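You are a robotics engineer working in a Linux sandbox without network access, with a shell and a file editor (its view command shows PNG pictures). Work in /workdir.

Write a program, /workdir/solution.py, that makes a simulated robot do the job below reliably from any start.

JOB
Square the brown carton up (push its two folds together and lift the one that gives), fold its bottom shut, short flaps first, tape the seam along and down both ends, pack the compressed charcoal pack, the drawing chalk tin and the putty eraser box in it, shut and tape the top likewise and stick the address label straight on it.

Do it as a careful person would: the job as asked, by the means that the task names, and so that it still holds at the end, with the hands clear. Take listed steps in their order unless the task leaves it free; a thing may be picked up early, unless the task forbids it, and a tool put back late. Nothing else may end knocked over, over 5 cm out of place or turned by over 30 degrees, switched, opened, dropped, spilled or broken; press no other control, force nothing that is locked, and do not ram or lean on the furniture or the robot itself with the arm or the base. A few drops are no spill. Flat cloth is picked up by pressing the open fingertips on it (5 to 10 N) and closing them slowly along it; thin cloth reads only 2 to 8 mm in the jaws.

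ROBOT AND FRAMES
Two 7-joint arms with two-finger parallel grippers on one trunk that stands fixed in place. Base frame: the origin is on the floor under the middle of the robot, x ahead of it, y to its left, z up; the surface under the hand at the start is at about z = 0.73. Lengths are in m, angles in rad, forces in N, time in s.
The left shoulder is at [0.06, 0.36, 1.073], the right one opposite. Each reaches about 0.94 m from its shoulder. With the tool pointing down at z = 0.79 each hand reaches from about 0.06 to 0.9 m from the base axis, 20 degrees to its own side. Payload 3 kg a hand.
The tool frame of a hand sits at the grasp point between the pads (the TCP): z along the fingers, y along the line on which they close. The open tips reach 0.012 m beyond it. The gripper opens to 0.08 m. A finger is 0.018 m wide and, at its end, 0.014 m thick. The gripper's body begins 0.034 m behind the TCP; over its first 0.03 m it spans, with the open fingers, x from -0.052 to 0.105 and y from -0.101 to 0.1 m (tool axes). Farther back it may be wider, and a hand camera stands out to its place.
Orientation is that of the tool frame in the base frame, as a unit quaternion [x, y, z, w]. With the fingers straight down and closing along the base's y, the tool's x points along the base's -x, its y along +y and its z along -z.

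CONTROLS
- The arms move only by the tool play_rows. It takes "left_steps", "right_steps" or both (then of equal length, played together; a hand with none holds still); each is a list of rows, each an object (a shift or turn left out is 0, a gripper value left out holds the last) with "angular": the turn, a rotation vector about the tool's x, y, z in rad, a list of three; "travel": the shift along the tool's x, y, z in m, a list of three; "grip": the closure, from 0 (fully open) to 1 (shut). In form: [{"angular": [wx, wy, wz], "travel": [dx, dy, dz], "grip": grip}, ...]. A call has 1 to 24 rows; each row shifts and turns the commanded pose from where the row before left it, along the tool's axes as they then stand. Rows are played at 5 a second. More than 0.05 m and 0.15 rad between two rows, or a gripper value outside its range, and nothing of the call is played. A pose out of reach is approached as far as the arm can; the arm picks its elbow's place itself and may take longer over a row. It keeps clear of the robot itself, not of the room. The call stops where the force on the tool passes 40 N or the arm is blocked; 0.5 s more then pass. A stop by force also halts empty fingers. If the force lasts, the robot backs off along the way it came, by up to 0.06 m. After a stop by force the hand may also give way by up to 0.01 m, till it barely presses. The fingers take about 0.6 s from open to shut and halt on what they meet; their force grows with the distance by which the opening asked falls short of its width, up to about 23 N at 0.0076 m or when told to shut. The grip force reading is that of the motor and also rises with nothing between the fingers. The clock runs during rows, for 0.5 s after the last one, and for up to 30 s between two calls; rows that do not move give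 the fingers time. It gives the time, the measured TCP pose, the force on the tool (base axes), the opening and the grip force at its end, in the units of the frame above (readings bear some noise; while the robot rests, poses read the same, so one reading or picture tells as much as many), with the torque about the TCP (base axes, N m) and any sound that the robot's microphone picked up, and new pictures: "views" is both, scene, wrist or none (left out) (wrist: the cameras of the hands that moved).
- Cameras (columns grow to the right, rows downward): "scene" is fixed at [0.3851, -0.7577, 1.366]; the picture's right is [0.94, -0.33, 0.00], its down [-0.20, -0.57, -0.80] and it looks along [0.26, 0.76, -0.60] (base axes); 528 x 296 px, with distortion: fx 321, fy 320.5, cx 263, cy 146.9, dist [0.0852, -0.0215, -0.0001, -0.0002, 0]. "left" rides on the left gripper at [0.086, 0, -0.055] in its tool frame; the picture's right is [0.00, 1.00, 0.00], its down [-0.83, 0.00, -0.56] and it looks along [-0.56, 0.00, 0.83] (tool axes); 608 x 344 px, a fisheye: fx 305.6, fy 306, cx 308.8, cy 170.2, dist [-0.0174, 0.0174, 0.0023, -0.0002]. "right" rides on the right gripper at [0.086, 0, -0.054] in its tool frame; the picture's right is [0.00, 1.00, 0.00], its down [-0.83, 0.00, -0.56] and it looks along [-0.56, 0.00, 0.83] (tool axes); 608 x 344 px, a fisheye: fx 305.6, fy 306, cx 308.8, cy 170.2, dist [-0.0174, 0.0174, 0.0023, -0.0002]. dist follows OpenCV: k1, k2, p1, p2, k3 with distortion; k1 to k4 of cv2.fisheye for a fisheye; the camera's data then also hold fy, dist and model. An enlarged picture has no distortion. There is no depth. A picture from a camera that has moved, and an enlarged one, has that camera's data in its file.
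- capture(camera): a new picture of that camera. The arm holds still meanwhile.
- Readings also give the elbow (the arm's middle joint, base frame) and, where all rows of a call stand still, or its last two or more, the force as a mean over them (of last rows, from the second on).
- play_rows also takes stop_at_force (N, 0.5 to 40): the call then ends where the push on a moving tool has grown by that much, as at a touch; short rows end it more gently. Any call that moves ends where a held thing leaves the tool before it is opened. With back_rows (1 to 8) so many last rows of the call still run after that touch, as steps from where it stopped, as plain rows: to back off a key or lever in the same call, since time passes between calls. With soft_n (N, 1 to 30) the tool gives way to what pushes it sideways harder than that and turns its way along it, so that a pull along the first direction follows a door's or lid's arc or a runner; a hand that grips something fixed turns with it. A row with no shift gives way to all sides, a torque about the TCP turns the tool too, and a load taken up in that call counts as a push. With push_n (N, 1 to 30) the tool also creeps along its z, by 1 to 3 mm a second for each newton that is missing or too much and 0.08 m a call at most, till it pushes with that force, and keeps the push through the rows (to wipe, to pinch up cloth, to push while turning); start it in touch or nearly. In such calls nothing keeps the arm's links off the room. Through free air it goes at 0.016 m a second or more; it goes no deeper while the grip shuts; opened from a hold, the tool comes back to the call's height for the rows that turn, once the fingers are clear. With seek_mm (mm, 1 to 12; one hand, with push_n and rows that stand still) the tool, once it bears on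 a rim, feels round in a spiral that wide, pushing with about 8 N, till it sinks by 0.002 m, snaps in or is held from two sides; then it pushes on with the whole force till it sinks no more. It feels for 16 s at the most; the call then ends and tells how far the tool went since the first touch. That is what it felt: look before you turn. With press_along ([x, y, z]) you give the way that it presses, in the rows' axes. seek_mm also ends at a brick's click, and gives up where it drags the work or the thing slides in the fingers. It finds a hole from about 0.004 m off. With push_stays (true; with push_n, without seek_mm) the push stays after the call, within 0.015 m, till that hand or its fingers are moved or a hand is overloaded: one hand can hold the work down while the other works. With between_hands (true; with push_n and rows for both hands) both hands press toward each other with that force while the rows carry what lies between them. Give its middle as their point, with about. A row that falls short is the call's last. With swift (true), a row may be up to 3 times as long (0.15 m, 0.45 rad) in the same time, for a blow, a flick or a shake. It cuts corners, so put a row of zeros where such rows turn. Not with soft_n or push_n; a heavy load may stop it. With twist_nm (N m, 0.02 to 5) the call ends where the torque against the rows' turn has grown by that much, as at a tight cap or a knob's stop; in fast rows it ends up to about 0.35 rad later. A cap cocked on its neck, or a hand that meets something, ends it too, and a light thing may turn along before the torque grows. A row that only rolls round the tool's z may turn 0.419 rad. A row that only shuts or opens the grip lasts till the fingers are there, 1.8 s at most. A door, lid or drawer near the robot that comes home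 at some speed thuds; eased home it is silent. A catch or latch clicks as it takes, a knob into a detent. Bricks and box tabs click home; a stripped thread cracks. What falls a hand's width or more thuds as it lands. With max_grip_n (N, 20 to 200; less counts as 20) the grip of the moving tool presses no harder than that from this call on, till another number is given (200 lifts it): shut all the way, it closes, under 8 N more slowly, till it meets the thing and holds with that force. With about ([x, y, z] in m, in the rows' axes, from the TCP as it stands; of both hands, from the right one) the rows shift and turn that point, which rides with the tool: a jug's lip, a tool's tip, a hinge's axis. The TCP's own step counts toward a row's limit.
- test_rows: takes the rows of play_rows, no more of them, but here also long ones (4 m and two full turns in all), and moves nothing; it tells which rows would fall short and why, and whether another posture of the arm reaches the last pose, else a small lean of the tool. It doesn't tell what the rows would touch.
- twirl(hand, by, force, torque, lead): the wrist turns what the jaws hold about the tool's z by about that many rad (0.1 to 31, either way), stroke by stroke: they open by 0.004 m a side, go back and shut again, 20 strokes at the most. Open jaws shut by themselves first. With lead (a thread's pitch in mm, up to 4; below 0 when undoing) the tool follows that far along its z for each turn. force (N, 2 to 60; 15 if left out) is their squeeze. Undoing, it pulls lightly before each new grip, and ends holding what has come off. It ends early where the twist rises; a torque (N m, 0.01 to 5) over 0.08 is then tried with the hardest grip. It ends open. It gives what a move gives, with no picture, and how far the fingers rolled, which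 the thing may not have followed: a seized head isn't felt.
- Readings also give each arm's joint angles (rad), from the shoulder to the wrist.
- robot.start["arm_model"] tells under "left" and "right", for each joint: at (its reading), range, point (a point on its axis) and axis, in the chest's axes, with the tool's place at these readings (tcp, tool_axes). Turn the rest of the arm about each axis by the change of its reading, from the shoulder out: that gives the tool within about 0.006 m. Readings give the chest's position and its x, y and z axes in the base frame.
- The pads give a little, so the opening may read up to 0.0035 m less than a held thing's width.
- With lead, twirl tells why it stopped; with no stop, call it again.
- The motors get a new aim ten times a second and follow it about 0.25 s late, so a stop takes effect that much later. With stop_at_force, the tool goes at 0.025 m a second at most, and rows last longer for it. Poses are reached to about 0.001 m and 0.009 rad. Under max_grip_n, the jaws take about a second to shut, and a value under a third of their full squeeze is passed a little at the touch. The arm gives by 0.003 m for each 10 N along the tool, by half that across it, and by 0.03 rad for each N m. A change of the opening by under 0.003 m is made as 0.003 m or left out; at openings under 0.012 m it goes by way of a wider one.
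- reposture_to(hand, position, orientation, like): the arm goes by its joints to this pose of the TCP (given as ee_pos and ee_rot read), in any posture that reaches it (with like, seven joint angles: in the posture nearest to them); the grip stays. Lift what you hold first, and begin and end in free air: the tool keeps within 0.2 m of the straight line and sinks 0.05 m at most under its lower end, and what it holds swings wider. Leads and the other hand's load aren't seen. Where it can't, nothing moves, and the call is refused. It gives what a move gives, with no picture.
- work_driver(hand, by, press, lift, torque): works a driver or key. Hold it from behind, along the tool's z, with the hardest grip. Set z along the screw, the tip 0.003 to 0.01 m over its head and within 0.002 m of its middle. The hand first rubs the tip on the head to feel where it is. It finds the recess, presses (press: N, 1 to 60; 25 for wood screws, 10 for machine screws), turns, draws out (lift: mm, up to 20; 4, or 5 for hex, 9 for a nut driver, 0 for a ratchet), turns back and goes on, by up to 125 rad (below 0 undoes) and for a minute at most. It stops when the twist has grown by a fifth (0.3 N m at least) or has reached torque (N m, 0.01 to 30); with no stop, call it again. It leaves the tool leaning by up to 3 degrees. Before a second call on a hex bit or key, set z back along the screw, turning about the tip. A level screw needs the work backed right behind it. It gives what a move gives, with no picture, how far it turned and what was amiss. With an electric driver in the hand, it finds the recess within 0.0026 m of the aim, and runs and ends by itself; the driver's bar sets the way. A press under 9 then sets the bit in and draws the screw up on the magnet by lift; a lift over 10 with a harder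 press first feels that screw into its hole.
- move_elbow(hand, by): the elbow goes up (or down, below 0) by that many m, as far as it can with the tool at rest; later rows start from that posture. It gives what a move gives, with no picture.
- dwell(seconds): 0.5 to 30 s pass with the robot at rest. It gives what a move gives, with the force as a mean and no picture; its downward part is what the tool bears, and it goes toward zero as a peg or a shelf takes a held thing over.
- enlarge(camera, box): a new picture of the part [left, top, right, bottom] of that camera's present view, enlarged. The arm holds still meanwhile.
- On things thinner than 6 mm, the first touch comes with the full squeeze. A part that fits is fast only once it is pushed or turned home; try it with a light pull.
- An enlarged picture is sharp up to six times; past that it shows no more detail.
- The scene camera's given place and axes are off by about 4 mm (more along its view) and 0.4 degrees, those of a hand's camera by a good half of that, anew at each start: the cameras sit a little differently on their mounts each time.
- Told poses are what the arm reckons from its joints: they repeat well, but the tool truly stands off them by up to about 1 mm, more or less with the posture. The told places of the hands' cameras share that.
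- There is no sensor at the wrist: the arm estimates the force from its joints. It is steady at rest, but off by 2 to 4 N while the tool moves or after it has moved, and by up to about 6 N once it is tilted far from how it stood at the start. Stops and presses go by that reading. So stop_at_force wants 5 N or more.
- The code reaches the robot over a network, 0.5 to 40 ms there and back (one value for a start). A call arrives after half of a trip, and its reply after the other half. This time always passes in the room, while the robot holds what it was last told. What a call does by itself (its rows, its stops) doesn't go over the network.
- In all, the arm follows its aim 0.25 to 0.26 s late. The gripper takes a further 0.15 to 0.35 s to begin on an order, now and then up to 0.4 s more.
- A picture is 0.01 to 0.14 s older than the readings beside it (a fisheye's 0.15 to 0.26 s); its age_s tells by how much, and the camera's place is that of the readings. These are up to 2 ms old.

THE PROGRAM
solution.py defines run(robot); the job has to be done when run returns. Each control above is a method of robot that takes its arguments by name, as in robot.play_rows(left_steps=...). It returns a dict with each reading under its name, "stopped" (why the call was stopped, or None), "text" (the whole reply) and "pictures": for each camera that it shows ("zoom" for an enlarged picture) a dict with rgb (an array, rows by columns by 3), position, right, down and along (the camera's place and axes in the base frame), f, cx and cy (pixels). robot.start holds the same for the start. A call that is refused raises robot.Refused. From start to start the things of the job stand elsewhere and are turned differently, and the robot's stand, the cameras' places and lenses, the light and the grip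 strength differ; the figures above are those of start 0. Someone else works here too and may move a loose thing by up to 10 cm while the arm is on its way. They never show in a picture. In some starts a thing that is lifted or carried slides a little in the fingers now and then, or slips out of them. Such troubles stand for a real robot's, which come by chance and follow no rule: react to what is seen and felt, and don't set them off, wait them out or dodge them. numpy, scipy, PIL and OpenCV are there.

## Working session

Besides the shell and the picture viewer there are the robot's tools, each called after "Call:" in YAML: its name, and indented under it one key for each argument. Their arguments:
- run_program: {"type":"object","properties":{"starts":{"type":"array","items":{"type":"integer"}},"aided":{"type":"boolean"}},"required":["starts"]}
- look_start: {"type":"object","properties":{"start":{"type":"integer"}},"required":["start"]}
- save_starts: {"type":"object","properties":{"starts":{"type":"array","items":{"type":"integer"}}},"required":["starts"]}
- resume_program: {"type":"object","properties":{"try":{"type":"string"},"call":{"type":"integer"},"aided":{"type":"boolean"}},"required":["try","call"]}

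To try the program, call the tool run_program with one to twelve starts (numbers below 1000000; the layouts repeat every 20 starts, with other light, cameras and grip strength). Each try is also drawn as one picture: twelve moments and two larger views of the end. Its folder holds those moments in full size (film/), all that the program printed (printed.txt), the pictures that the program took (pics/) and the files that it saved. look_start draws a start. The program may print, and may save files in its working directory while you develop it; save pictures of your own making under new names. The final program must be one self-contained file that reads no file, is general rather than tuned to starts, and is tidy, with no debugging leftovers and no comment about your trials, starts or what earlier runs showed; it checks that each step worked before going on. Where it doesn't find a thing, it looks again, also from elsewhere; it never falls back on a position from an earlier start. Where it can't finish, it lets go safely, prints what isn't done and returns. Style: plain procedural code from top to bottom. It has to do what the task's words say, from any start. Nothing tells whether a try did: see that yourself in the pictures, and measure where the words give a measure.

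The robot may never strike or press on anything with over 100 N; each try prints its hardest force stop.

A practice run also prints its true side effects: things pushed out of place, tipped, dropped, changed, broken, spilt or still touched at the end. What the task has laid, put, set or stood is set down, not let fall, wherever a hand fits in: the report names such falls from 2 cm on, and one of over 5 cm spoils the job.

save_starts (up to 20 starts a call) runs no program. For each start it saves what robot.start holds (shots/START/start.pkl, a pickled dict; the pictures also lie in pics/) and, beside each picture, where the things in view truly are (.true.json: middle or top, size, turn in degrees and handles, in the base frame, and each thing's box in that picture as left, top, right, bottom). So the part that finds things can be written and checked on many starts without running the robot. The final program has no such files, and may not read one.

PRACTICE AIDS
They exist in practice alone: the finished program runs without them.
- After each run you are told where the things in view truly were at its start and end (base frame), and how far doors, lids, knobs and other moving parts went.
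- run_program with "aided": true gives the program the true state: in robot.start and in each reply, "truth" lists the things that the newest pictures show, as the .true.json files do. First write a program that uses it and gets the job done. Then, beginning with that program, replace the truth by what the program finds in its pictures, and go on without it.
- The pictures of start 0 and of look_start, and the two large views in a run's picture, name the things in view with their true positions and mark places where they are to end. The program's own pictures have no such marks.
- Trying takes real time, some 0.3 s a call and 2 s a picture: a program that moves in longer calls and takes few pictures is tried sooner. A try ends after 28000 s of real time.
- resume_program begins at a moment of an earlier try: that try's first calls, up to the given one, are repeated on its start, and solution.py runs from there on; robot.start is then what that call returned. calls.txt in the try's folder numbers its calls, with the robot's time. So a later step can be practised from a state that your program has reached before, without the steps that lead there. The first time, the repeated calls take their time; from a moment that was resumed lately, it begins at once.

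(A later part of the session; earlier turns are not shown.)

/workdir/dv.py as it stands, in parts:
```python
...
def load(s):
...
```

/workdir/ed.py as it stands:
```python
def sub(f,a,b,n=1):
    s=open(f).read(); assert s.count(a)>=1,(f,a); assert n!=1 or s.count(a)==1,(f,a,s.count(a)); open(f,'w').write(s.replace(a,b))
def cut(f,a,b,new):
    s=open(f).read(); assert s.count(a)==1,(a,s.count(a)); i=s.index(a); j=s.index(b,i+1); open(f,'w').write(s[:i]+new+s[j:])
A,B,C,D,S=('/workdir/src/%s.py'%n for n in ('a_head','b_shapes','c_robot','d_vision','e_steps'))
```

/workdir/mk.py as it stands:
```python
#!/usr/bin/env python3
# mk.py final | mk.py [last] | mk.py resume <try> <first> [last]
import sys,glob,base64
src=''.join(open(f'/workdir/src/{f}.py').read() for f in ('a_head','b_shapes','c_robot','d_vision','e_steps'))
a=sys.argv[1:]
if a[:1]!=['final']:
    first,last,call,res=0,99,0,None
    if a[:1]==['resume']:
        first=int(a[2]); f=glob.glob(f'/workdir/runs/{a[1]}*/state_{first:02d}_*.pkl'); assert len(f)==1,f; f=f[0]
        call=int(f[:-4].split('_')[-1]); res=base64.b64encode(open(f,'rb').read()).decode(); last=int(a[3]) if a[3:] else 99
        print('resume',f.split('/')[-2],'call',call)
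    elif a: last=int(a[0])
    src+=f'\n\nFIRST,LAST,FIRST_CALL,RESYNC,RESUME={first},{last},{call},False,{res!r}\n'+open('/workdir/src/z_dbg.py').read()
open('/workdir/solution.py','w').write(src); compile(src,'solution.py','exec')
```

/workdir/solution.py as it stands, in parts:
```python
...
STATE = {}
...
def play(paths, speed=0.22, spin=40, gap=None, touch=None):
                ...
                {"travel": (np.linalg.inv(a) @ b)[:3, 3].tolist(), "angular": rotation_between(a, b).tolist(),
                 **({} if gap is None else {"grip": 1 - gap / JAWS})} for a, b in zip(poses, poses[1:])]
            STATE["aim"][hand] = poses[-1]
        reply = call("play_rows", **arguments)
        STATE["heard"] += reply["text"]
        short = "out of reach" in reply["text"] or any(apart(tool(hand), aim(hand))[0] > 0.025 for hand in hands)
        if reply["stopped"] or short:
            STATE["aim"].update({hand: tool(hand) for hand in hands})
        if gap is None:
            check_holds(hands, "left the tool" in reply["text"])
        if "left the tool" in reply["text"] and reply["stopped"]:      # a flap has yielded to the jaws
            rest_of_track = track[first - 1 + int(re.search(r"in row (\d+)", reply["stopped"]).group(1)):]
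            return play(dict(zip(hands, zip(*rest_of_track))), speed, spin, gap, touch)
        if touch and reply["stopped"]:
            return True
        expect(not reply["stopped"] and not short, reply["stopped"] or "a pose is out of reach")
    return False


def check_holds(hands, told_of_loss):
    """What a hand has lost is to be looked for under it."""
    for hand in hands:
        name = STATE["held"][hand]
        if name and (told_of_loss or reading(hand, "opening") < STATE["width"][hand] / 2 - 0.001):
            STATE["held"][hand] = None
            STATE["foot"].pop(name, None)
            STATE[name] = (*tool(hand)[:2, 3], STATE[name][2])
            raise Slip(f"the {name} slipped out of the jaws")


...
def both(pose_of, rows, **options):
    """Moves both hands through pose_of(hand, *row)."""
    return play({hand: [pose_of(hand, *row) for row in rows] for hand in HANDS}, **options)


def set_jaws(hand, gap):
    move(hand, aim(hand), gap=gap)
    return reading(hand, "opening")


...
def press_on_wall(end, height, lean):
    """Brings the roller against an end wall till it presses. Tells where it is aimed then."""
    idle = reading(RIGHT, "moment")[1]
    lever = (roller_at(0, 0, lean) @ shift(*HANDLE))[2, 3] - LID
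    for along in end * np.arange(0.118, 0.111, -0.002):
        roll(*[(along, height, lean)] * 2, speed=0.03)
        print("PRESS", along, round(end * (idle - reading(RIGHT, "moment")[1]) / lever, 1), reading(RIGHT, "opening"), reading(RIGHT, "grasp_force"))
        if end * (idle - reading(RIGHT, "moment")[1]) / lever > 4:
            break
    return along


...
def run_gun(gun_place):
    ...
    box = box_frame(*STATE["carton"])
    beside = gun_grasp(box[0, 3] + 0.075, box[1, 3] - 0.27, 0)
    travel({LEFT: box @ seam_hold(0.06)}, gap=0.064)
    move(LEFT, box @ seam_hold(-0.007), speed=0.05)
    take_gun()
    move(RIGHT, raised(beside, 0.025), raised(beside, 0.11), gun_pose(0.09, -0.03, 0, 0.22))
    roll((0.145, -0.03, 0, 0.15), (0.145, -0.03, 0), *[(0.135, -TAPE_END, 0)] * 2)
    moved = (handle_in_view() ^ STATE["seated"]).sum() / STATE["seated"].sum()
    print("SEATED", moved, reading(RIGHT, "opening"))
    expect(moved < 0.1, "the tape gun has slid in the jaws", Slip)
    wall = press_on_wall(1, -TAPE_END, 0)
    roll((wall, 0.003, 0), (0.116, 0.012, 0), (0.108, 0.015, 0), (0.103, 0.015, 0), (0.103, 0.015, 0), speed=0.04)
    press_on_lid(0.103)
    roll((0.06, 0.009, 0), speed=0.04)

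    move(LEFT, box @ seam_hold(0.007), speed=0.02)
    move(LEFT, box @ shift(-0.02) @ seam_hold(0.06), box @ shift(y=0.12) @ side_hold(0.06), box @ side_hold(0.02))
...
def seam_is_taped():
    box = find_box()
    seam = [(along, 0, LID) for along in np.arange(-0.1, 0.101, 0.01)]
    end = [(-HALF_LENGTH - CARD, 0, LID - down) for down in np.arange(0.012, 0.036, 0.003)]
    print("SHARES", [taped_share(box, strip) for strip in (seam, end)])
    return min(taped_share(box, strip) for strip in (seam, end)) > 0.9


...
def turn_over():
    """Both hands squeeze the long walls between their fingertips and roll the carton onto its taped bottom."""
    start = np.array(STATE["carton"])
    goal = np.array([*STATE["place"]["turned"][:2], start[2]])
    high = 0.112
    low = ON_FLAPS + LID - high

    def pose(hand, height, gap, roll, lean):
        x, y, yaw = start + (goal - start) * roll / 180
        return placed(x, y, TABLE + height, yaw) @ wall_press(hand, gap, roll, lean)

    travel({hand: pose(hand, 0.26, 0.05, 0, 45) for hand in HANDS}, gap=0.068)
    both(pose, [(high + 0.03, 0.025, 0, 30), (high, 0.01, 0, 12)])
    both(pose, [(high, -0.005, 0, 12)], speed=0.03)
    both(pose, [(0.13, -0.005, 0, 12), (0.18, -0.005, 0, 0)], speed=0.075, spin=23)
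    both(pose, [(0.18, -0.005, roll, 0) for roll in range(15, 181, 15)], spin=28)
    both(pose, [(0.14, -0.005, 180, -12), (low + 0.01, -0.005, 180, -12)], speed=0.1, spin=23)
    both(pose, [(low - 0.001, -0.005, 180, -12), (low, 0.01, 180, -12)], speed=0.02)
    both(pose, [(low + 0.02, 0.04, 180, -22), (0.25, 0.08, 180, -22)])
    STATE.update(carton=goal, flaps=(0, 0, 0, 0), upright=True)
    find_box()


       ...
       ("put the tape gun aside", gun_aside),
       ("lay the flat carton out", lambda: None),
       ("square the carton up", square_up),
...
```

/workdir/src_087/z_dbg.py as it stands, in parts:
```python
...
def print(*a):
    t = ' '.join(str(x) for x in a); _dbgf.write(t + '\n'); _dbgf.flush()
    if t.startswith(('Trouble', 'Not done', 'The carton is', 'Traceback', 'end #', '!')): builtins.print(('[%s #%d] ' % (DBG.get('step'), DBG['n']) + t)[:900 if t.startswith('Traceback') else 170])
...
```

View /workdir/runs/087_start32/film.png

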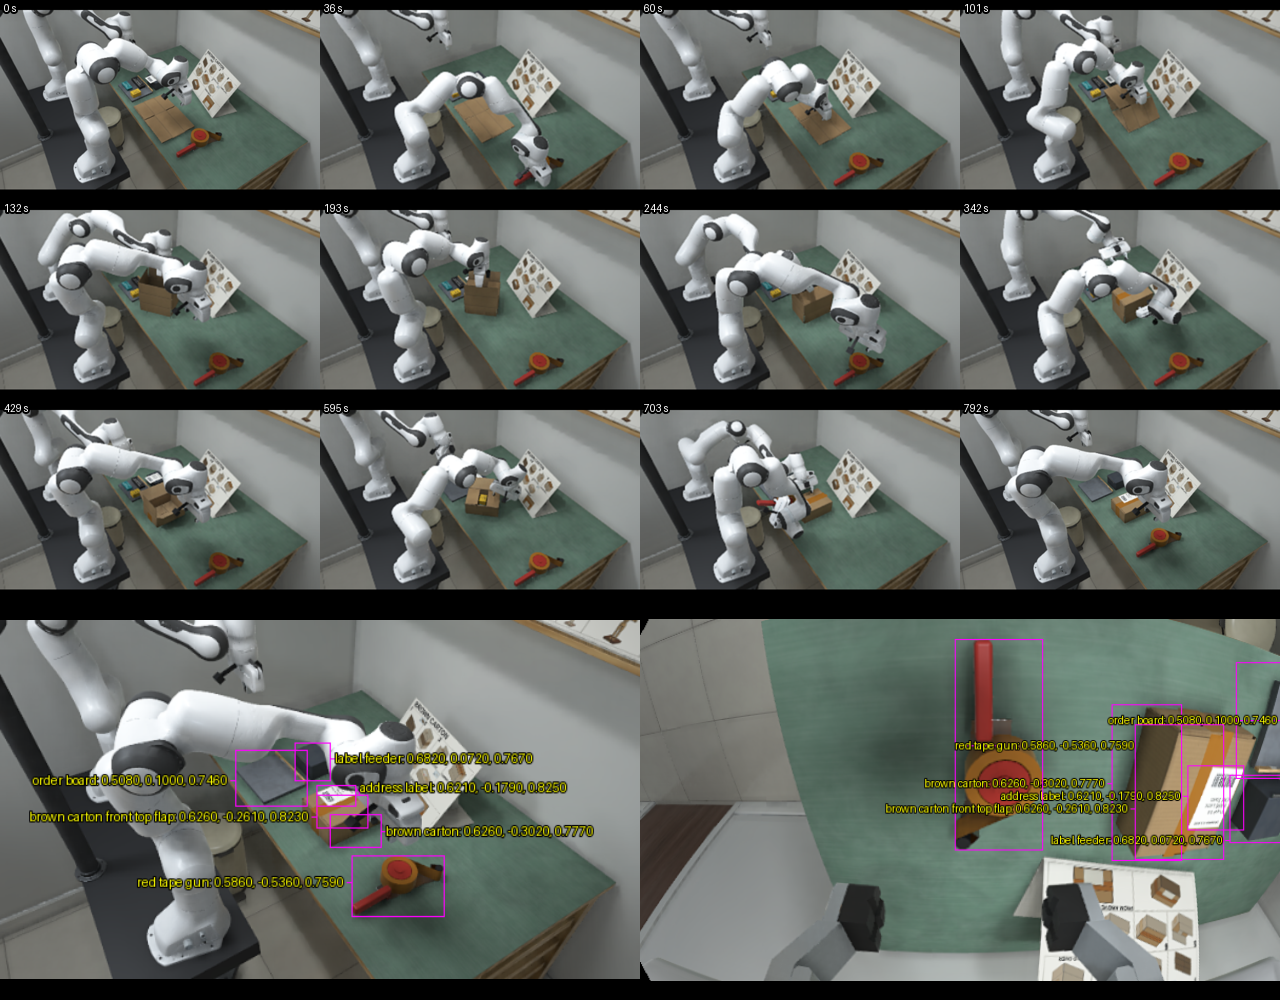

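```bash
cd /workdir; ./lg 087_start32 174 201; cat runs/087_start32/printed.txt; grep places runs/087_start32/dbg.txt
```

```text
175 t321 travel:474| L[0.6235,-0.073,0.9991] F[0.7,2.1,1.7] o0.0676 R[0.6259,-0.3692,0.9985] F[-1.0,0.8,-0.4] o0.0680 | bbf=90 fbf=90 lbf=90 lw=88 c[0.622,-0.302,0.856] y1 t90 | 
176 t323 turn_over:1230| L[0.6237,-0.1008,0.8699] F[-11.8,11.6,21.7] o0.0676 R[0.6258,-0.3411,0.8683] F[1.0,-2.2,-1.6] o0.0680 | bbf=90 fbf=90 lbf=90 lw=88 c[0.622,-0.302,0.856] y1 t90 | ,the hardest at 40 N stopped in row 5 (left hand): the force on
177 t324 let_go:1437| L[0.6224,-0.0733,0.8946] F[-0.3,2.0,0.7] o0.0676 R[0.6253,-0.3661,0.894] F[-1.2,0.4,-1.5] o0.0680 | bbf=90 fbf=90 lbf=90 lw=88 c[0.622,-0.302,0.856] y1 t90 | ,the hardest at 40 N
178 t325 straighten:454| L[0.6224,-0.0713,1.0609] F[1.5,1.4,0.8] o0.0676 | bbf=90 fbf=90 lbf=90 lw=88 c[0.622,-0.302,0.856] y1 t90 | ,the hardest at 40 N
179 t329 repo straighten:457| L[0.4805,0.1598,1.0999] F[1.4,-0.3,0.8] o0.0676 | bbf=90 fbf=90 lbf=90 lw=88 c[0.622,-0.302,0.856] y1 t90 | ,the hardest at 40 N
180 t334 travel:474| L[0.4802,0.1598,1.1] F[0.2,0.1,0.9] o0.0676 R[0.4783,-0.5799,1.1004] F[-0.9,-1.4,-1.7] o0.0680 | bbf=90 fbf=90 lbf=90 lw=88 c[0.622,-0.302,0.856] y1 t90 | ,the hardest at 40 N
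181 t338 travel:474| L[0.6244,-0.0713,0.9993] F[1.9,1.6,1.5] o0.0676 R[0.6253,-0.3692,0.9977] F[-0.7,0.0,-0.2] o0.0680 | bbf=90 fbf=90 lbf=90 lw=88 c[0.622,-0.302,0.856] y1 t90 | ,the hardest at 40 N
182 t340 turn_over:1230| L[0.6229,-0.1024,0.8695] F[0.6,0.8,0.7] o0.0676 R[0.6258,-0.341,0.8687] F[0.1,-2.0,-1.3] o0.0680 | bbf=90 fbf=90 lbf=90 lw=88 c[0.622,-0.302,0.856] y1 t90 | ,the hardest at 40 N stopped in row 5 (left hand): the force on the 
183 t341 let_go:1437| L[0.622,-0.0749,0.8938] F[-0.3,2.1,1.7] o0.0676 R[0.6258,-0.367,0.894] F[-0.5,-0.5,-1.6] o0.0680 | bbf=90 fbf=90 lbf=90 lw=88 c[0.622,-0.302,0.856] y1 t90 | ,the hardest at 40 N
184 t342 straighten:454| L[0.6224,-0.074,1.0612] F[1.3,2.1,-0.5] o0.0676 | bbf=90 fbf=90 lbf=90 lw=88 c[0.622,-0.302,0.856] y1 t90 | ,the hardest at 40 N
185 t346 repo straighten:457| L[0.4798,0.1601,1.0999] F[-0.6,-0.3,0.4] o0.0676 | bbf=90 fbf=90 lbf=90 lw=88 c[0.622,-0.302,0.856] y1 t90 | ,the hardest at 40 N
186 t351 travel:474| L[0.4798,0.1599,1.0998] F[0.6,-0.3,1.2] o0.0676 R[0.4797,-0.5787,1.1026] F[1.3,-0.8,-0.7] o0.0680 | bbf=90 fbf=90 lbf=90 lw=88 c[0.622,-0.302,0.856] y1 t90 | ,the hardest at 40 N
187 t356 travel:474| L[0.6237,-0.0719,0.9991] F[1.1,-0.2,1.0] o0.0676 R[0.6261,-0.3694,0.9974] F[-1.0,0.1,-1.1] o0.0680 | bbf=90 fbf=90 lbf=90 lw=88 c[0.622,-0.302,0.856] y1 t90 | ,the hardest at 40 N
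188 t357 turn_over:1230| L[0.624,-0.1143,0.8451] F[1.4,2.8,0.7] o0.0676 R[0.6254,-0.3287,0.8447] F[-2.3,-0.6,-1.5] o0.0680 | bbf=90 fbf=90 lbf=90 lw=88 c[0.622,-0.302,0.856] y1 t90 | ,the hardest at 40 N
189 t358 turn_over:1231| L[0.6249,-0.1236,0.8442] F[-0.5,11.1,-0.1] o0.0676 R[0.6256,-0.3189,0.8453] F[-1.2,-9.2,-0.3] o0.0680 | bbf=90 fbf=90 lbf=90 lw=88 c[0.623,-0.302,0.856] y0 t90 | ,the hardest at 40 N
190 t360 turn_over:1232| L[0.6254,-0.1251,0.9088] F[-0.9,12.5,0.0] o0.0676 R[0.6258,-0.3171,0.9096] F[-1.5,-9.8,-0.9] o0.0680 | bbf=90 fbf=90 lbf=90 lw=88 c[0.623,-0.302,0.924] y0 t90 | ,the hardest at 40 N
191 t366 turn_over:1233| L[0.5817,-0.1759,0.9084] F[-0.2,13.5,-1.5] o0.0676 R[0.5826,-0.368,0.9102] F[0.9,-10.1,-0.8] o0.0680 | bbf=90 fbf=90 lbf=90 lw=88 c[0.596,-0.353,0.905] y180 t90 | ,the hardest at 40 N
192 t368 turn_over:1233| L[0.5597,-0.2016,0.9093] F[-1.5,14.4,-0.4] o0.0680 R[0.561,-0.3938,0.91] F[1.9,-11.1,-1.7] o0.0684 | bbf=90 fbf=90 lbf=90 lw=88 c[0.564,-0.379,0.896] y180 t90 | ,the hardest at 40 N
193 t370 turn_over:1234| L[0.5591,-0.2001,0.8052] F[-0.9,12.1,1.9] o0.0676 R[0.5615,-0.3953,0.8069] F[0.9,-9.6,-0.7] o0.0680 | bbf=90 fbf=90 lbf=90 lw=88 c[0.564,-0.379,0.79] y-180 t90 | ,the hardest at 40 N
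194 t372 turn_over:1235| L[0.5577,-0.1899,0.797] F[1.5,2.1,1.3] o0.0676 R[0.5605,-0.4044,0.7973] F[-2.9,1.4,-0.9] o0.0680 | bbf=90 fbf=90 lbf=90 lw=88 c[0.563,-0.378,0.778] y-180 t90 | ,the hardest at 40 N
195 t374 turn_over:1236| L[0.5588,-0.1185,0.9842] F[0.6,2.0,1.0] o0.0676 R[0.561,-0.4748,0.9852] F[-1.9,0.2,-1.5] o0.0680 | bbf=90 fbf=90 lbf=90 lw=88 c[0.563,-0.378,0.778] y-180 t90 | ,the hardest at 40 N
196 t375 straighten:454| L[0.5588,-0.1185,1.0607] F[1.8,2.4,-0.6] o0.0676 | bbf=90 fbf=90 lbf=90 lw=88 c[0.563,-0.378,0.778] y-180 t90 | ,the hardest at 40 N
197 t377 repo straighten:457| L[0.5584,-0.1189,1.0612] F[0.1,2.3,-0.1] o0.0676 | bbf=90 fbf=90 lbf=90 lw=88 c[0.563,-0.378,0.778] y-180 t90 | ,the hardest at 40 N
198 t382 travel:474| L[0.4093,-0.1429,1.0982] F[0.2,0.3,-0.2] o0.0676 R[0.4088,-0.4482,1.0983] F[0.3,-0.5,-1.9] o0.0680 | bbf=90 fbf=90 lw=88 c[0.563,-0.378,0.778] y-180 t90 | ,the hardest at 40 N
199 t383 travel:474| L[0.4095,-0.1429,1.0981] F[0.2,0.5,-0.4] o0.0676 R[0.409,-0.4483,1.0983] F[0.2,-0.7,-1.9] o0.0680 | bbf=90 fbf=90 lw=88 c[0.563,-0.378,0.778] y-180 t90 | ,the hardest at 40 N
[8 #176] Trouble: stopped in row 5 (left hand): the force on the tool passed its limit at 40 N (the readings are from after the stop); the commanded pose is now the measu
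[8 #182] Trouble: stopped in row 5 (left hand): the force on the tool passed its limit at 40 N (the readings are from after the stop); the commanded pose is now the measu
[18 #431] The carton is packed, taped and labelled.
[18 #431] end #431 t792 cpu 16
  places {'flat': (0.62, -0.315), 'folding': (0.59, -0.16), 'taping': (0.62, -0.22), 'packing': (0.56, -0.225), 'turned': (0.56, -0.295), 'aside': (0.605, -0.722)}
```

View /workdir/runs/087_start39/film.png

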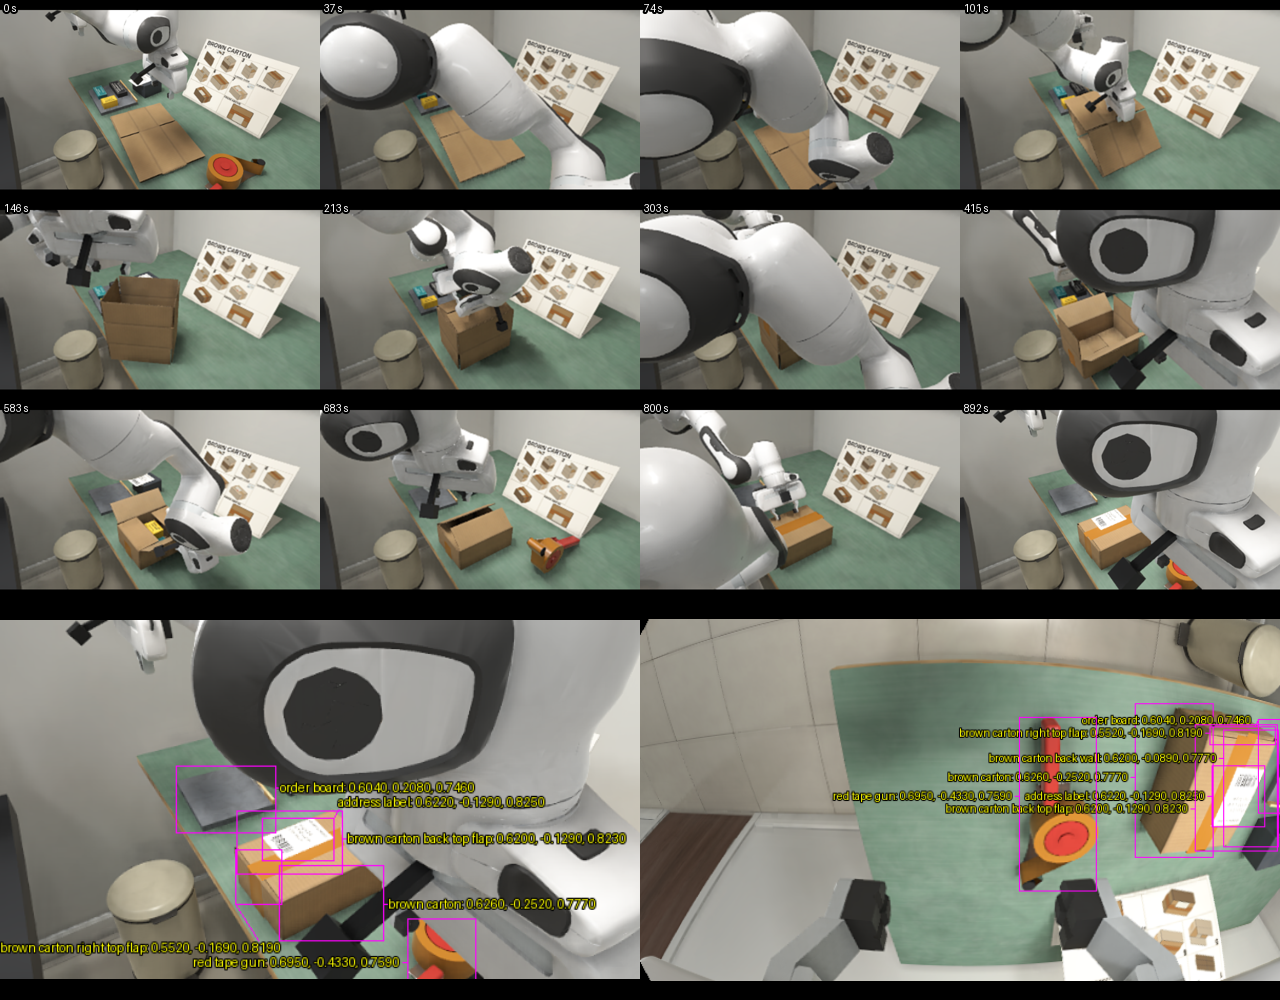

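```bash
cd /workdir; cat runs/087_start39/printed.txt; grep -n "places\|SEATED\|== 15\|== 16" runs/087_start39/dbg.txt; n=$(ls runs/087_start39/state_15_* | sed 's/.*_//; s/.pkl//'); ./lg 087_start39 $((n+8)) $((n+32)) | cut -c1-170; cat shots/39/*true.json 2>/dev/null | head -5; ls shots/39 shots/39/pics
```

```text
[15 #359] Trouble: the tape gun has slid in the jaws
[15 #360] Trouble: stopped in row 18 (right hand): the force on the tool passed its limit at 40 N (the readings are from after the stop); the commanded pose is now the me
[18 #482] The carton is packed, taped and labelled.
[18 #482] end #482 t892 cpu 23
6:  places {'flat': (0.63, -0.215), 'folding': (0.59, -0.16), 'taping': (0.62, -0.17), 'packing': (0.56, -0.17), 'turned': (0.62, -0.22), 'aside': (0.7, -0.647)}
30:SEATED 0.04787596249541669 0.0218
83:== 15 tape the top  #339 t617
88:SEATED 0.36590510628972167 0.0216
154:SEATED 0.059985311860672505 0.0218
188:== 16 stick the label on  #444 t829
348 t631 travel:474| L[0.5629,-0.1709,0.9005] F[-2.1,-0.5,-0.7] o0.0636 | bbf=90 btf=53 fbf=90 ftf=53 lbf=90 ltf=90 rbf=90 rtf=90 c[0.625,-0.252,0.777] y180 t90 | 
349 t633 run_gun:1162| L[0.5639,-0.1706,0.8393] F[-1.7,-0.3,8.8] o0.0624 | bbf=90 btf=90 fbf=90 ftf=90 lbf=90 ltf=90 rbf=90 rtf=90 c[0.625,-0.252,0.777] y180 t90 | 
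350 t636 travel:474| R[0.6226,-0.6704,0.9274] F[1.3,-1.4,-1.3] o0.0562 | bbf=90 btf=90 fbf=90 ftf=90 lbf=90 ltf=90 rbf=90 rtf=90 c[0.625,-0.252,0.777] y180 t90 | 
352 t637 take_gun:828| R[0.623,-0.6716,0.8134] F[0.5,-1.6,-0.9] o0.0562 | bbf=90 btf=90 fbf=90 ftf=90 ltf=90 rbf=90 rtf=90 c[0.625,-0.252,0.777] y180 t90 | 
353 t640 take_gun:829| R[0.623,-0.6718,0.7584] F[2.2,-1.0,-1.1] o0.0562 | bbf=90 btf=90 fbf=90 ftf=90 ltf=90 rbf=90 rtf=90 c[0.625,-0.252,0.777] y180 t90 | 
354 t642 set_jaws:404| R[0.6223,-0.6716,0.759] F[-0.8,1.0,4.9] o0.0218 | bbf=90 btf=90 fbf=90 ftf=90 ltf=90 rbf=90 rtf=90 c[0.625,-0.252,0.777] y180 t90 | 
356 t643 take_gun:832| R[0.6225,-0.6717,0.7832] F[2.1,-0.1,-1.5] o0.0218 | bbf=90 btf=90 fbf=90 ftf=90 ltf=90 rbf=90 rtf=90 c[0.625,-0.252,0.777] y180 t90 | 
357 t648 run_gun:1164| R[0.7428,-0.3895,0.977] F[2.5,-6.2,-5.1] o0.0216 | bbf=90 btf=90 fbf=90 ftf=90 ltf=90 rbf=90 rtf=90 c[0.625,-0.252,0.777] y180 t90 | 
358 t651 roll:1120| R[0.7899,-0.1702,0.9616] F[2.8,-5.9,-4.3] o0.0216 | bbf=90 btf=90 fbf=90 ftf=90 ltf=90 rbf=90 rtf=90 c[0.625,-0.252,0.777] y180 t90 | 
360 t655 let_go:1428| R[0.7901,-0.3406,1.0424] F[2.5,-4.6,-0.4] o0.0244 | bbf=90 btf=87 fbf=90 ftf=86 lbf=90 ltf=90 rbf=90 rtf=90 c[0.625,-0.252,0.777] y180 t90 | ,the ha
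361 t657 let_go:1428| R[0.7906,-0.3904,1.1225] F[2.5,-4.0,-1.1] o0.0224 | bbf=90 btf=86 fbf=90 ftf=86 lbf=90 ltf=90 rbf=90 rtf=90 c[0.625,-0.252,0.777] y180 t90 | ,the ha
362 t662 travel:474| R[0.622,-0.6734,0.7846] F[1.7,-0.5,-0.9] o0.0224 | bbf=90 btf=87 fbf=90 ftf=86 lbf=90 ltf=90 rbf=90 rtf=90 c[0.625,-0.252,0.777] y180 t90 | ,the hard
363 t664 lay_gun:838| R[0.6221,-0.6723,0.7563] F[1.6,-1.9,-0.9] o0.0224 | bbf=90 btf=87 fbf=90 ftf=86 lbf=90 ltf=90 rbf=90 rtf=90 c[0.625,-0.252,0.777] y180 t90 | ,the ha
364 t665 set_jaws:404| R[0.6222,-0.6729,0.7571] F[2.2,-1.6,-0.2] o0.0564 | bbf=90 btf=87 fbf=90 ftf=86 lbf=90 ltf=90 rbf=90 rtf=90 c[0.625,-0.252,0.777] y180 t90 | ,the h
365 t666 lay_gun:841| R[0.6218,-0.6724,0.9282] F[1.5,-1.1,-2.0] o0.0564 | bbf=90 btf=86 fbf=90 ftf=86 lbf=90 ltf=90 rbf=90 rtf=90 c[0.625,-0.252,0.777] y180 t90 | ,the ha
366 t668 let_go:1437| L[0.5505,-0.1711,0.8841] F[-2.6,0.3,-0.3] o0.0636 R[0.6211,-0.6724,0.9673] F[1.5,-0.7,-2.6] o0.0564 | bbf=90 btf=53 fbf=90 ftf=53 lbf=90 ltf=90 rbf=
367 t669 straighten:454| L[0.5491,-0.1714,1.0645] F[-1.2,-1.5,-1.6] o0.0636 | bbf=90 btf=53 fbf=90 ftf=53 ltf=90 lw=88 rbf=90 rtf=90 c[0.624,-0.252,0.777] y180 t90 | ,the
368 t671 repo straighten:457| L[0.4801,0.16,1.1007] F[-0.6,-0.2,0.5] o0.0636 | btf=53 rtf=90 c[0.624,-0.252,0.777] y180 t90 | ,the hardest at 40 N
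369 t672 straighten:454| R[0.6208,-0.6719,1.06] F[2.1,-0.9,-2.5] o0.0564 | btf=53 rtf=90 c[0.624,-0.252,0.777] y180 t90 | ,the hardest at 40 N
370 t674 repo straighten:457| R[0.621,-0.6724,1.0599] F[0.7,-1.0,-2.2] o0.0564 | btf=53 rtf=90 c[0.624,-0.252,0.777] y180 t90 | ,the hardest at 40 N
371 t677 travel:474| L[0.48,0.1601,1.0997] F[-0.9,0.5,0.4] o0.0636 R[0.4797,-0.5801,1.0998] F[1.4,-1.2,-0.2] o0.0564 | btf=53 rtf=90 c[0.624,-0.252,0.777] y180 t90 | ,the
shots/39:
pics
start.pkl

shots/39/pics:
000_left.json
000_left.png
000_left.true.json
000_right.json
000_right.png
000_right.true.json
000_scene.json
000_scene.png
000_scene.true.json
```

```bash
cd /workdir; grep -E "^(358|360|361|362) " runs/087_start39/log.txt | cut -c1-520; grep -n "#360\|#361" runs/087_start39/dbg.txt; sed -n 358,362p runs/087_start39/calls.txt | cut -c1-300; python3 - <<'E'
import json,pickle
for s in (39,):
    d=json.load(open(f'shots/{s}/pics/000_scene.true.json'))
    d=d['things'] if isinstance(d,dict) else d
    for t in d:
        if 'carton' not in t['name']: print({k:v for k,v in t.items() if k!='box'})
E
```

```text
358 t651 play roll:1120<run_gun:1165 | R[0.7899, -0.1702, 0.9616] F[2.8, -5.9, -4.3] o0.0216 E[ 0.36 -0.38  1.19] | bbf=90 btf=90 fbf=90 ftf=90 ltf=90 rbf=90 rtf=90 c[0.625, -0.252, 0.777] y180 t90 | 
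360 t655 play let_go:1428<<module>:74 | R[0.7901, -0.3406, 1.0424] F[2.5, -4.6, -0.4] o0.0244 E[ 0.35 -0.45  1.2 ] | bbf=90 btf=87 fbf=90 ftf=86 lbf=90 ltf=90 rbf=90 rtf=90 c[0.625, -0.252, 0.777] y180 t90 | stops so far: 1, the hardest at 40 N stopped in row 18 (right hand): the force on the tool passed its limit at 40 N (the readings are from after the stop); the commanded pose is now the measured one
361 t657 play let_go:1428<<module>:74 | R[0.7906, -0.3904, 1.1225] F[2.5, -4.0, -1.1] o0.0224 E[ 0.34 -0.47  1.21] | bbf=90 btf=86 fbf=90 ftf=86 lbf=90 ltf=90 rbf=90 rtf=90 c[0.625, -0.252, 0.777] y180 t90 | stops so far: 1, the hardest at 40 N
362 t662 play travel:474<lay_gun:837 | R[0.622, -0.6734, 0.7846] F[1.7, -0.5, -0.9] o0.0224 E[ 0.33 -0.43  1.25] | bbf=90 btf=87 fbf=90 ftf=86 lbf=90 ltf=90 rbf=90 rtf=90 c[0.625, -0.252, 0.777] y180 t90 | stops so far: 1, the hardest at 40 N
90:   #360 let_go:1428 stops so far: 1, the hardest at 40 N stopped in row 18 (right hand): the force on the tool passed its limit at 40 N (the readings are from after the stop); the 
92:   #361 let_go:1428 stops so far: 1, the hardest at 40 N
358 651.1 s play_rows
359 651.2 s capture
360 655.1 s play_rows
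361 657.4 s play_rows
362 662.3 s play_rows
{'name': 'compressed charcoal pack', 'centre': [0.65, 0.236, 0.76], 'size': [0.13, 0.05, 0.024], 'yaw': -93.0, 'tilt': 0, 'foot_top_z': [0.748, 0.772]}
{'name': 'drawing chalk tin', 'centre': [0.561, 0.256, 0.759], 'size': [0.095, 0.046, 0.022], 'yaw': -93.0, 'tilt': 0, 'foot_top_z': [0.748, 0.77]}
{'name': 'putty eraser box', 'centre': [0.564, 0.141, 0.765], 'size': [0.066, 0.044, 0.034], 'yaw': -3.0, 'tilt': 0, 'foot_top_z': [0.748, 0.782]}
{'name': 'address label', 'centre': [0.762, 0.181, 0.805], 'size': [0.076, 0.114, 0.0], 'yaw': -85.0, 'tilt': 0, 'foot_top_z': [0.804, 0.806]}
```

```bash
cd /workdir; ls runs/087_start39/pics | sed -n 1,400p | grep -v json | awk -F_ '$1>=350 && $1<=385' | tr '\n' ' '; ls runs/087_start39/view3[5-8]*
```

```text
358_left.png 359_right.png 362_left.png 363_right.png 374_left.png 375_right.png 385_left.png runs/087_start39/view351.pkl
runs/087_start39/view355.pkl
runs/087_start39/view359.pkl
runs/087_start39/view374.pkl
runs/087_start39/view375.pkl
runs/087_start39/view379.pkl
runs/087_start39/view381.pkl
```

```bash
cd /workdir; python3 - <<'E'
from ed import *
sub(S,'''    both(pose, [(high + 0.03, 0.025, 0, 30), (high, 0.01, 0, 12)])
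''','''    both(pose, [(high + 0.075, 0.015, 0, 15), (high, 0.01, 0, 12)])
''')
s=open(S).read()
out=[]
for l in s.split('\n'):
    if l.strip().startswith(('print("PRESS"','print("SHARES"','print("SEATED"','("lay the flat carton out"')): l+='  # dbg'
    out.append(l)
open(S,'w').write('\n'.join(out))
sub('mk.py','''a=sys.argv[1:]
''','''a=sys.argv[1:]
if a[:1]==['final']: src=''.join(l for l in src.splitlines(True) if not l.rstrip().endswith('# dbg'))
''')
sub(C,'''        if gap is None:
            check_holds(hands, "left the tool" in reply["text"])
''','''        if gap is None:
            check_holds(hands, "left the tool" in reply["text"], reply["stopped"] and not touch)
''')
sub(C,'''def check_holds(hands, told_of_loss):
    """What a hand has lost is to be looked for under it."""
    for hand in hands:
        name = STATE["held"][hand]
''','''def check_holds(hands, told_of_loss, halted):
    """What a hand has lost is to be looked for under it. Halted fingers have to be shut again to tell."""
    for hand in hands:
        name = STATE["held"][hand]
        if name and halted:
            set_jaws(hand, 0)
''')
E
python3 mk.py final; grep -n "dbg\|print" solution.py; wc solution.py; ls runs/087_start32/pics | grep -v json | head -20; cat dv.py | head -40
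```

```text
47:GOODS = {"charcoal pack": ("print", (0.13, 0.05, 0.024)),
317:    if colour == "print":
557:    elif colour == "print":
563:    if colour in ("yellow", "teal", "print", "white", "gun"):
564:        fits = cv2.morphologyEx(fits, cv2.MORPH_CLOSE, disc({"print": 21, "gun": 15}.get(colour, 9)))
1470:        print("Trouble:", trouble)
1492:            print("Not done:", "; ".join(name for name, _ in JOB[index:]))
1494:    print("The carton is packed, taped and labelled.")
 1494  8421 67032 solution.py
000_left.png
000_right.png
000_scene.png
002_left.png
003_right.png
007_left.png
008_right.png
011_left.png
012_right.png
019_right.png
024_right.png
036_left.png
037_right.png
051_left.png
052_right.png
077_left.png
078_right.png
083_left.png
084_right.png
100_left.png
import glob,pickle,sys,time
for f in ('a_head','b_shapes','c_robot','d_vision'): exec(open(f'/workdir/src/{f}.py').read())
np.set_printoptions(precision=4,suppress=True,linewidth=170)
def view(run,n,mount=None):
    d=glob.glob(f'/workdir/runs/{run}*')[0]; v=pickle.load(open(f'{d}/view{n:03d}.pkl','rb'))
    fs=sorted(glob.glob(f'{d}/pics/*_{v["hand"]}.json')); import json
    f=min(fs,key=lambda f:np.abs(np.array(json.load(open(f))['position'])-v['picture']['position']).sum()+1e-6*abs(int(f.split('/')[-1][:3])-n))
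    v['picture']['rgb']=cv2.imread(f[:-4]+'png')[:,:,::-1]
    STATE.update(mount=mount or v['mount'],green=dict(v['green']))
    w=make_view(v['hand'],v['picture'],v['tool'],v['opening']); w.update(rgb=v['picture']['rgb'],truth=v['truth'],tool=v['tool']); return w
def overlay(v,faces,z=1,crop=False,colour=None):
    im=np.ascontiguousarray(v['rgb'][:,:,::-1]) if colour is None else np.dstack([(np.nan_to_num(colour_map(v,colour),nan=0.4)*255).astype(np.uint8)]*3)
    im=cv2.resize(im,None,fx=z,fy=z,interpolation=cv2.INTER_CUBIC)
    e,s,o=outline(faces,v); P=(project(v,on_edges(faces,e,s))+0.5)*z-0.5
    for u in P: cv2.circle(im,tuple(int(round(a)) for a in u),1,(255,255,0),-1)
    if crop: a=np.maximum(P.min(0)-25,0).astype(int); b=(P.max(0)+25).astype(int); im=im[a[1]:b[1],a[0]:b[0]]
    return im
def sheet(ims,cols,f='/workdir/v/a.png'):
    rows=[]
    for i in range(0,len(ims),cols):
        h=max(m.shape[0] for m in ims[i:i+cols]); rows.append(np.hstack([np.pad(m,((0,h-m.shape[0]),(0,4),(0,0))) for m in ims[i:i+cols]]))
    w=max(r.shape[1] for r in rows); cv2.imwrite(f,np.vstack([np.pad(r,((0,4),(0,w-r.shape[1]),(0,0))) for r in rows]))
def load(s):
    import json,cam
    T={}
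    for f in sorted(glob.glob(f'/workdir/shots/{s}/pics/*.true.json')):
        t=json.load(open(f)); t=t['things'] if isinstance(t,dict) else t
        T.update({a['name']:a for a in t})
    st=cam.load(f'/workdir/shots/{s}/start.pkl'); STATE.update(mount={h:np.eye(4) for h in HANDS},green={}); V={}
    for h in HANDS:
        P=shift(*st[h+'_ee_pos']); P[:3,:3]=Rotation.from_quat(st[h+'_ee_rot']).as_matrix()
        V[h]=make_view(h,st['pictures'][h],P,st[h+'_opening']); V[h]['rgb']=st['pictures'][h]['rgb']
    return T,V
FULL={'charcoal pack':'compressed charcoal pack','chalk tin':'drawing chalk tin','eraser box':'putty eraser box'}
def rect(v,P):
    u=project(v,P).astype(np.float32); return cv2.remap(np.ascontiguousarray(v['rgb'][:,:,::-1]),u[...,0],u[...,1],cv2.INTER_CUBIC)
def wall(v,box,end):
    ys,zs=np.meshgrid(np.arange(0.06,-0.06,-0.0005),np.arange(0.005,-0.1,-0.0005))
    im=rect(v,apply(box,np.stack([0*ys+end*(HALF_LENGTH+CARD),ys,LID+zs],-1))); im=np.clip(im*(150/im.mean()),0,255).astype(np.uint8)
    for k in range(0,10): cv2.line(im,(0,10+20*k),(8,10+20*k),(255,255,255),1)
```

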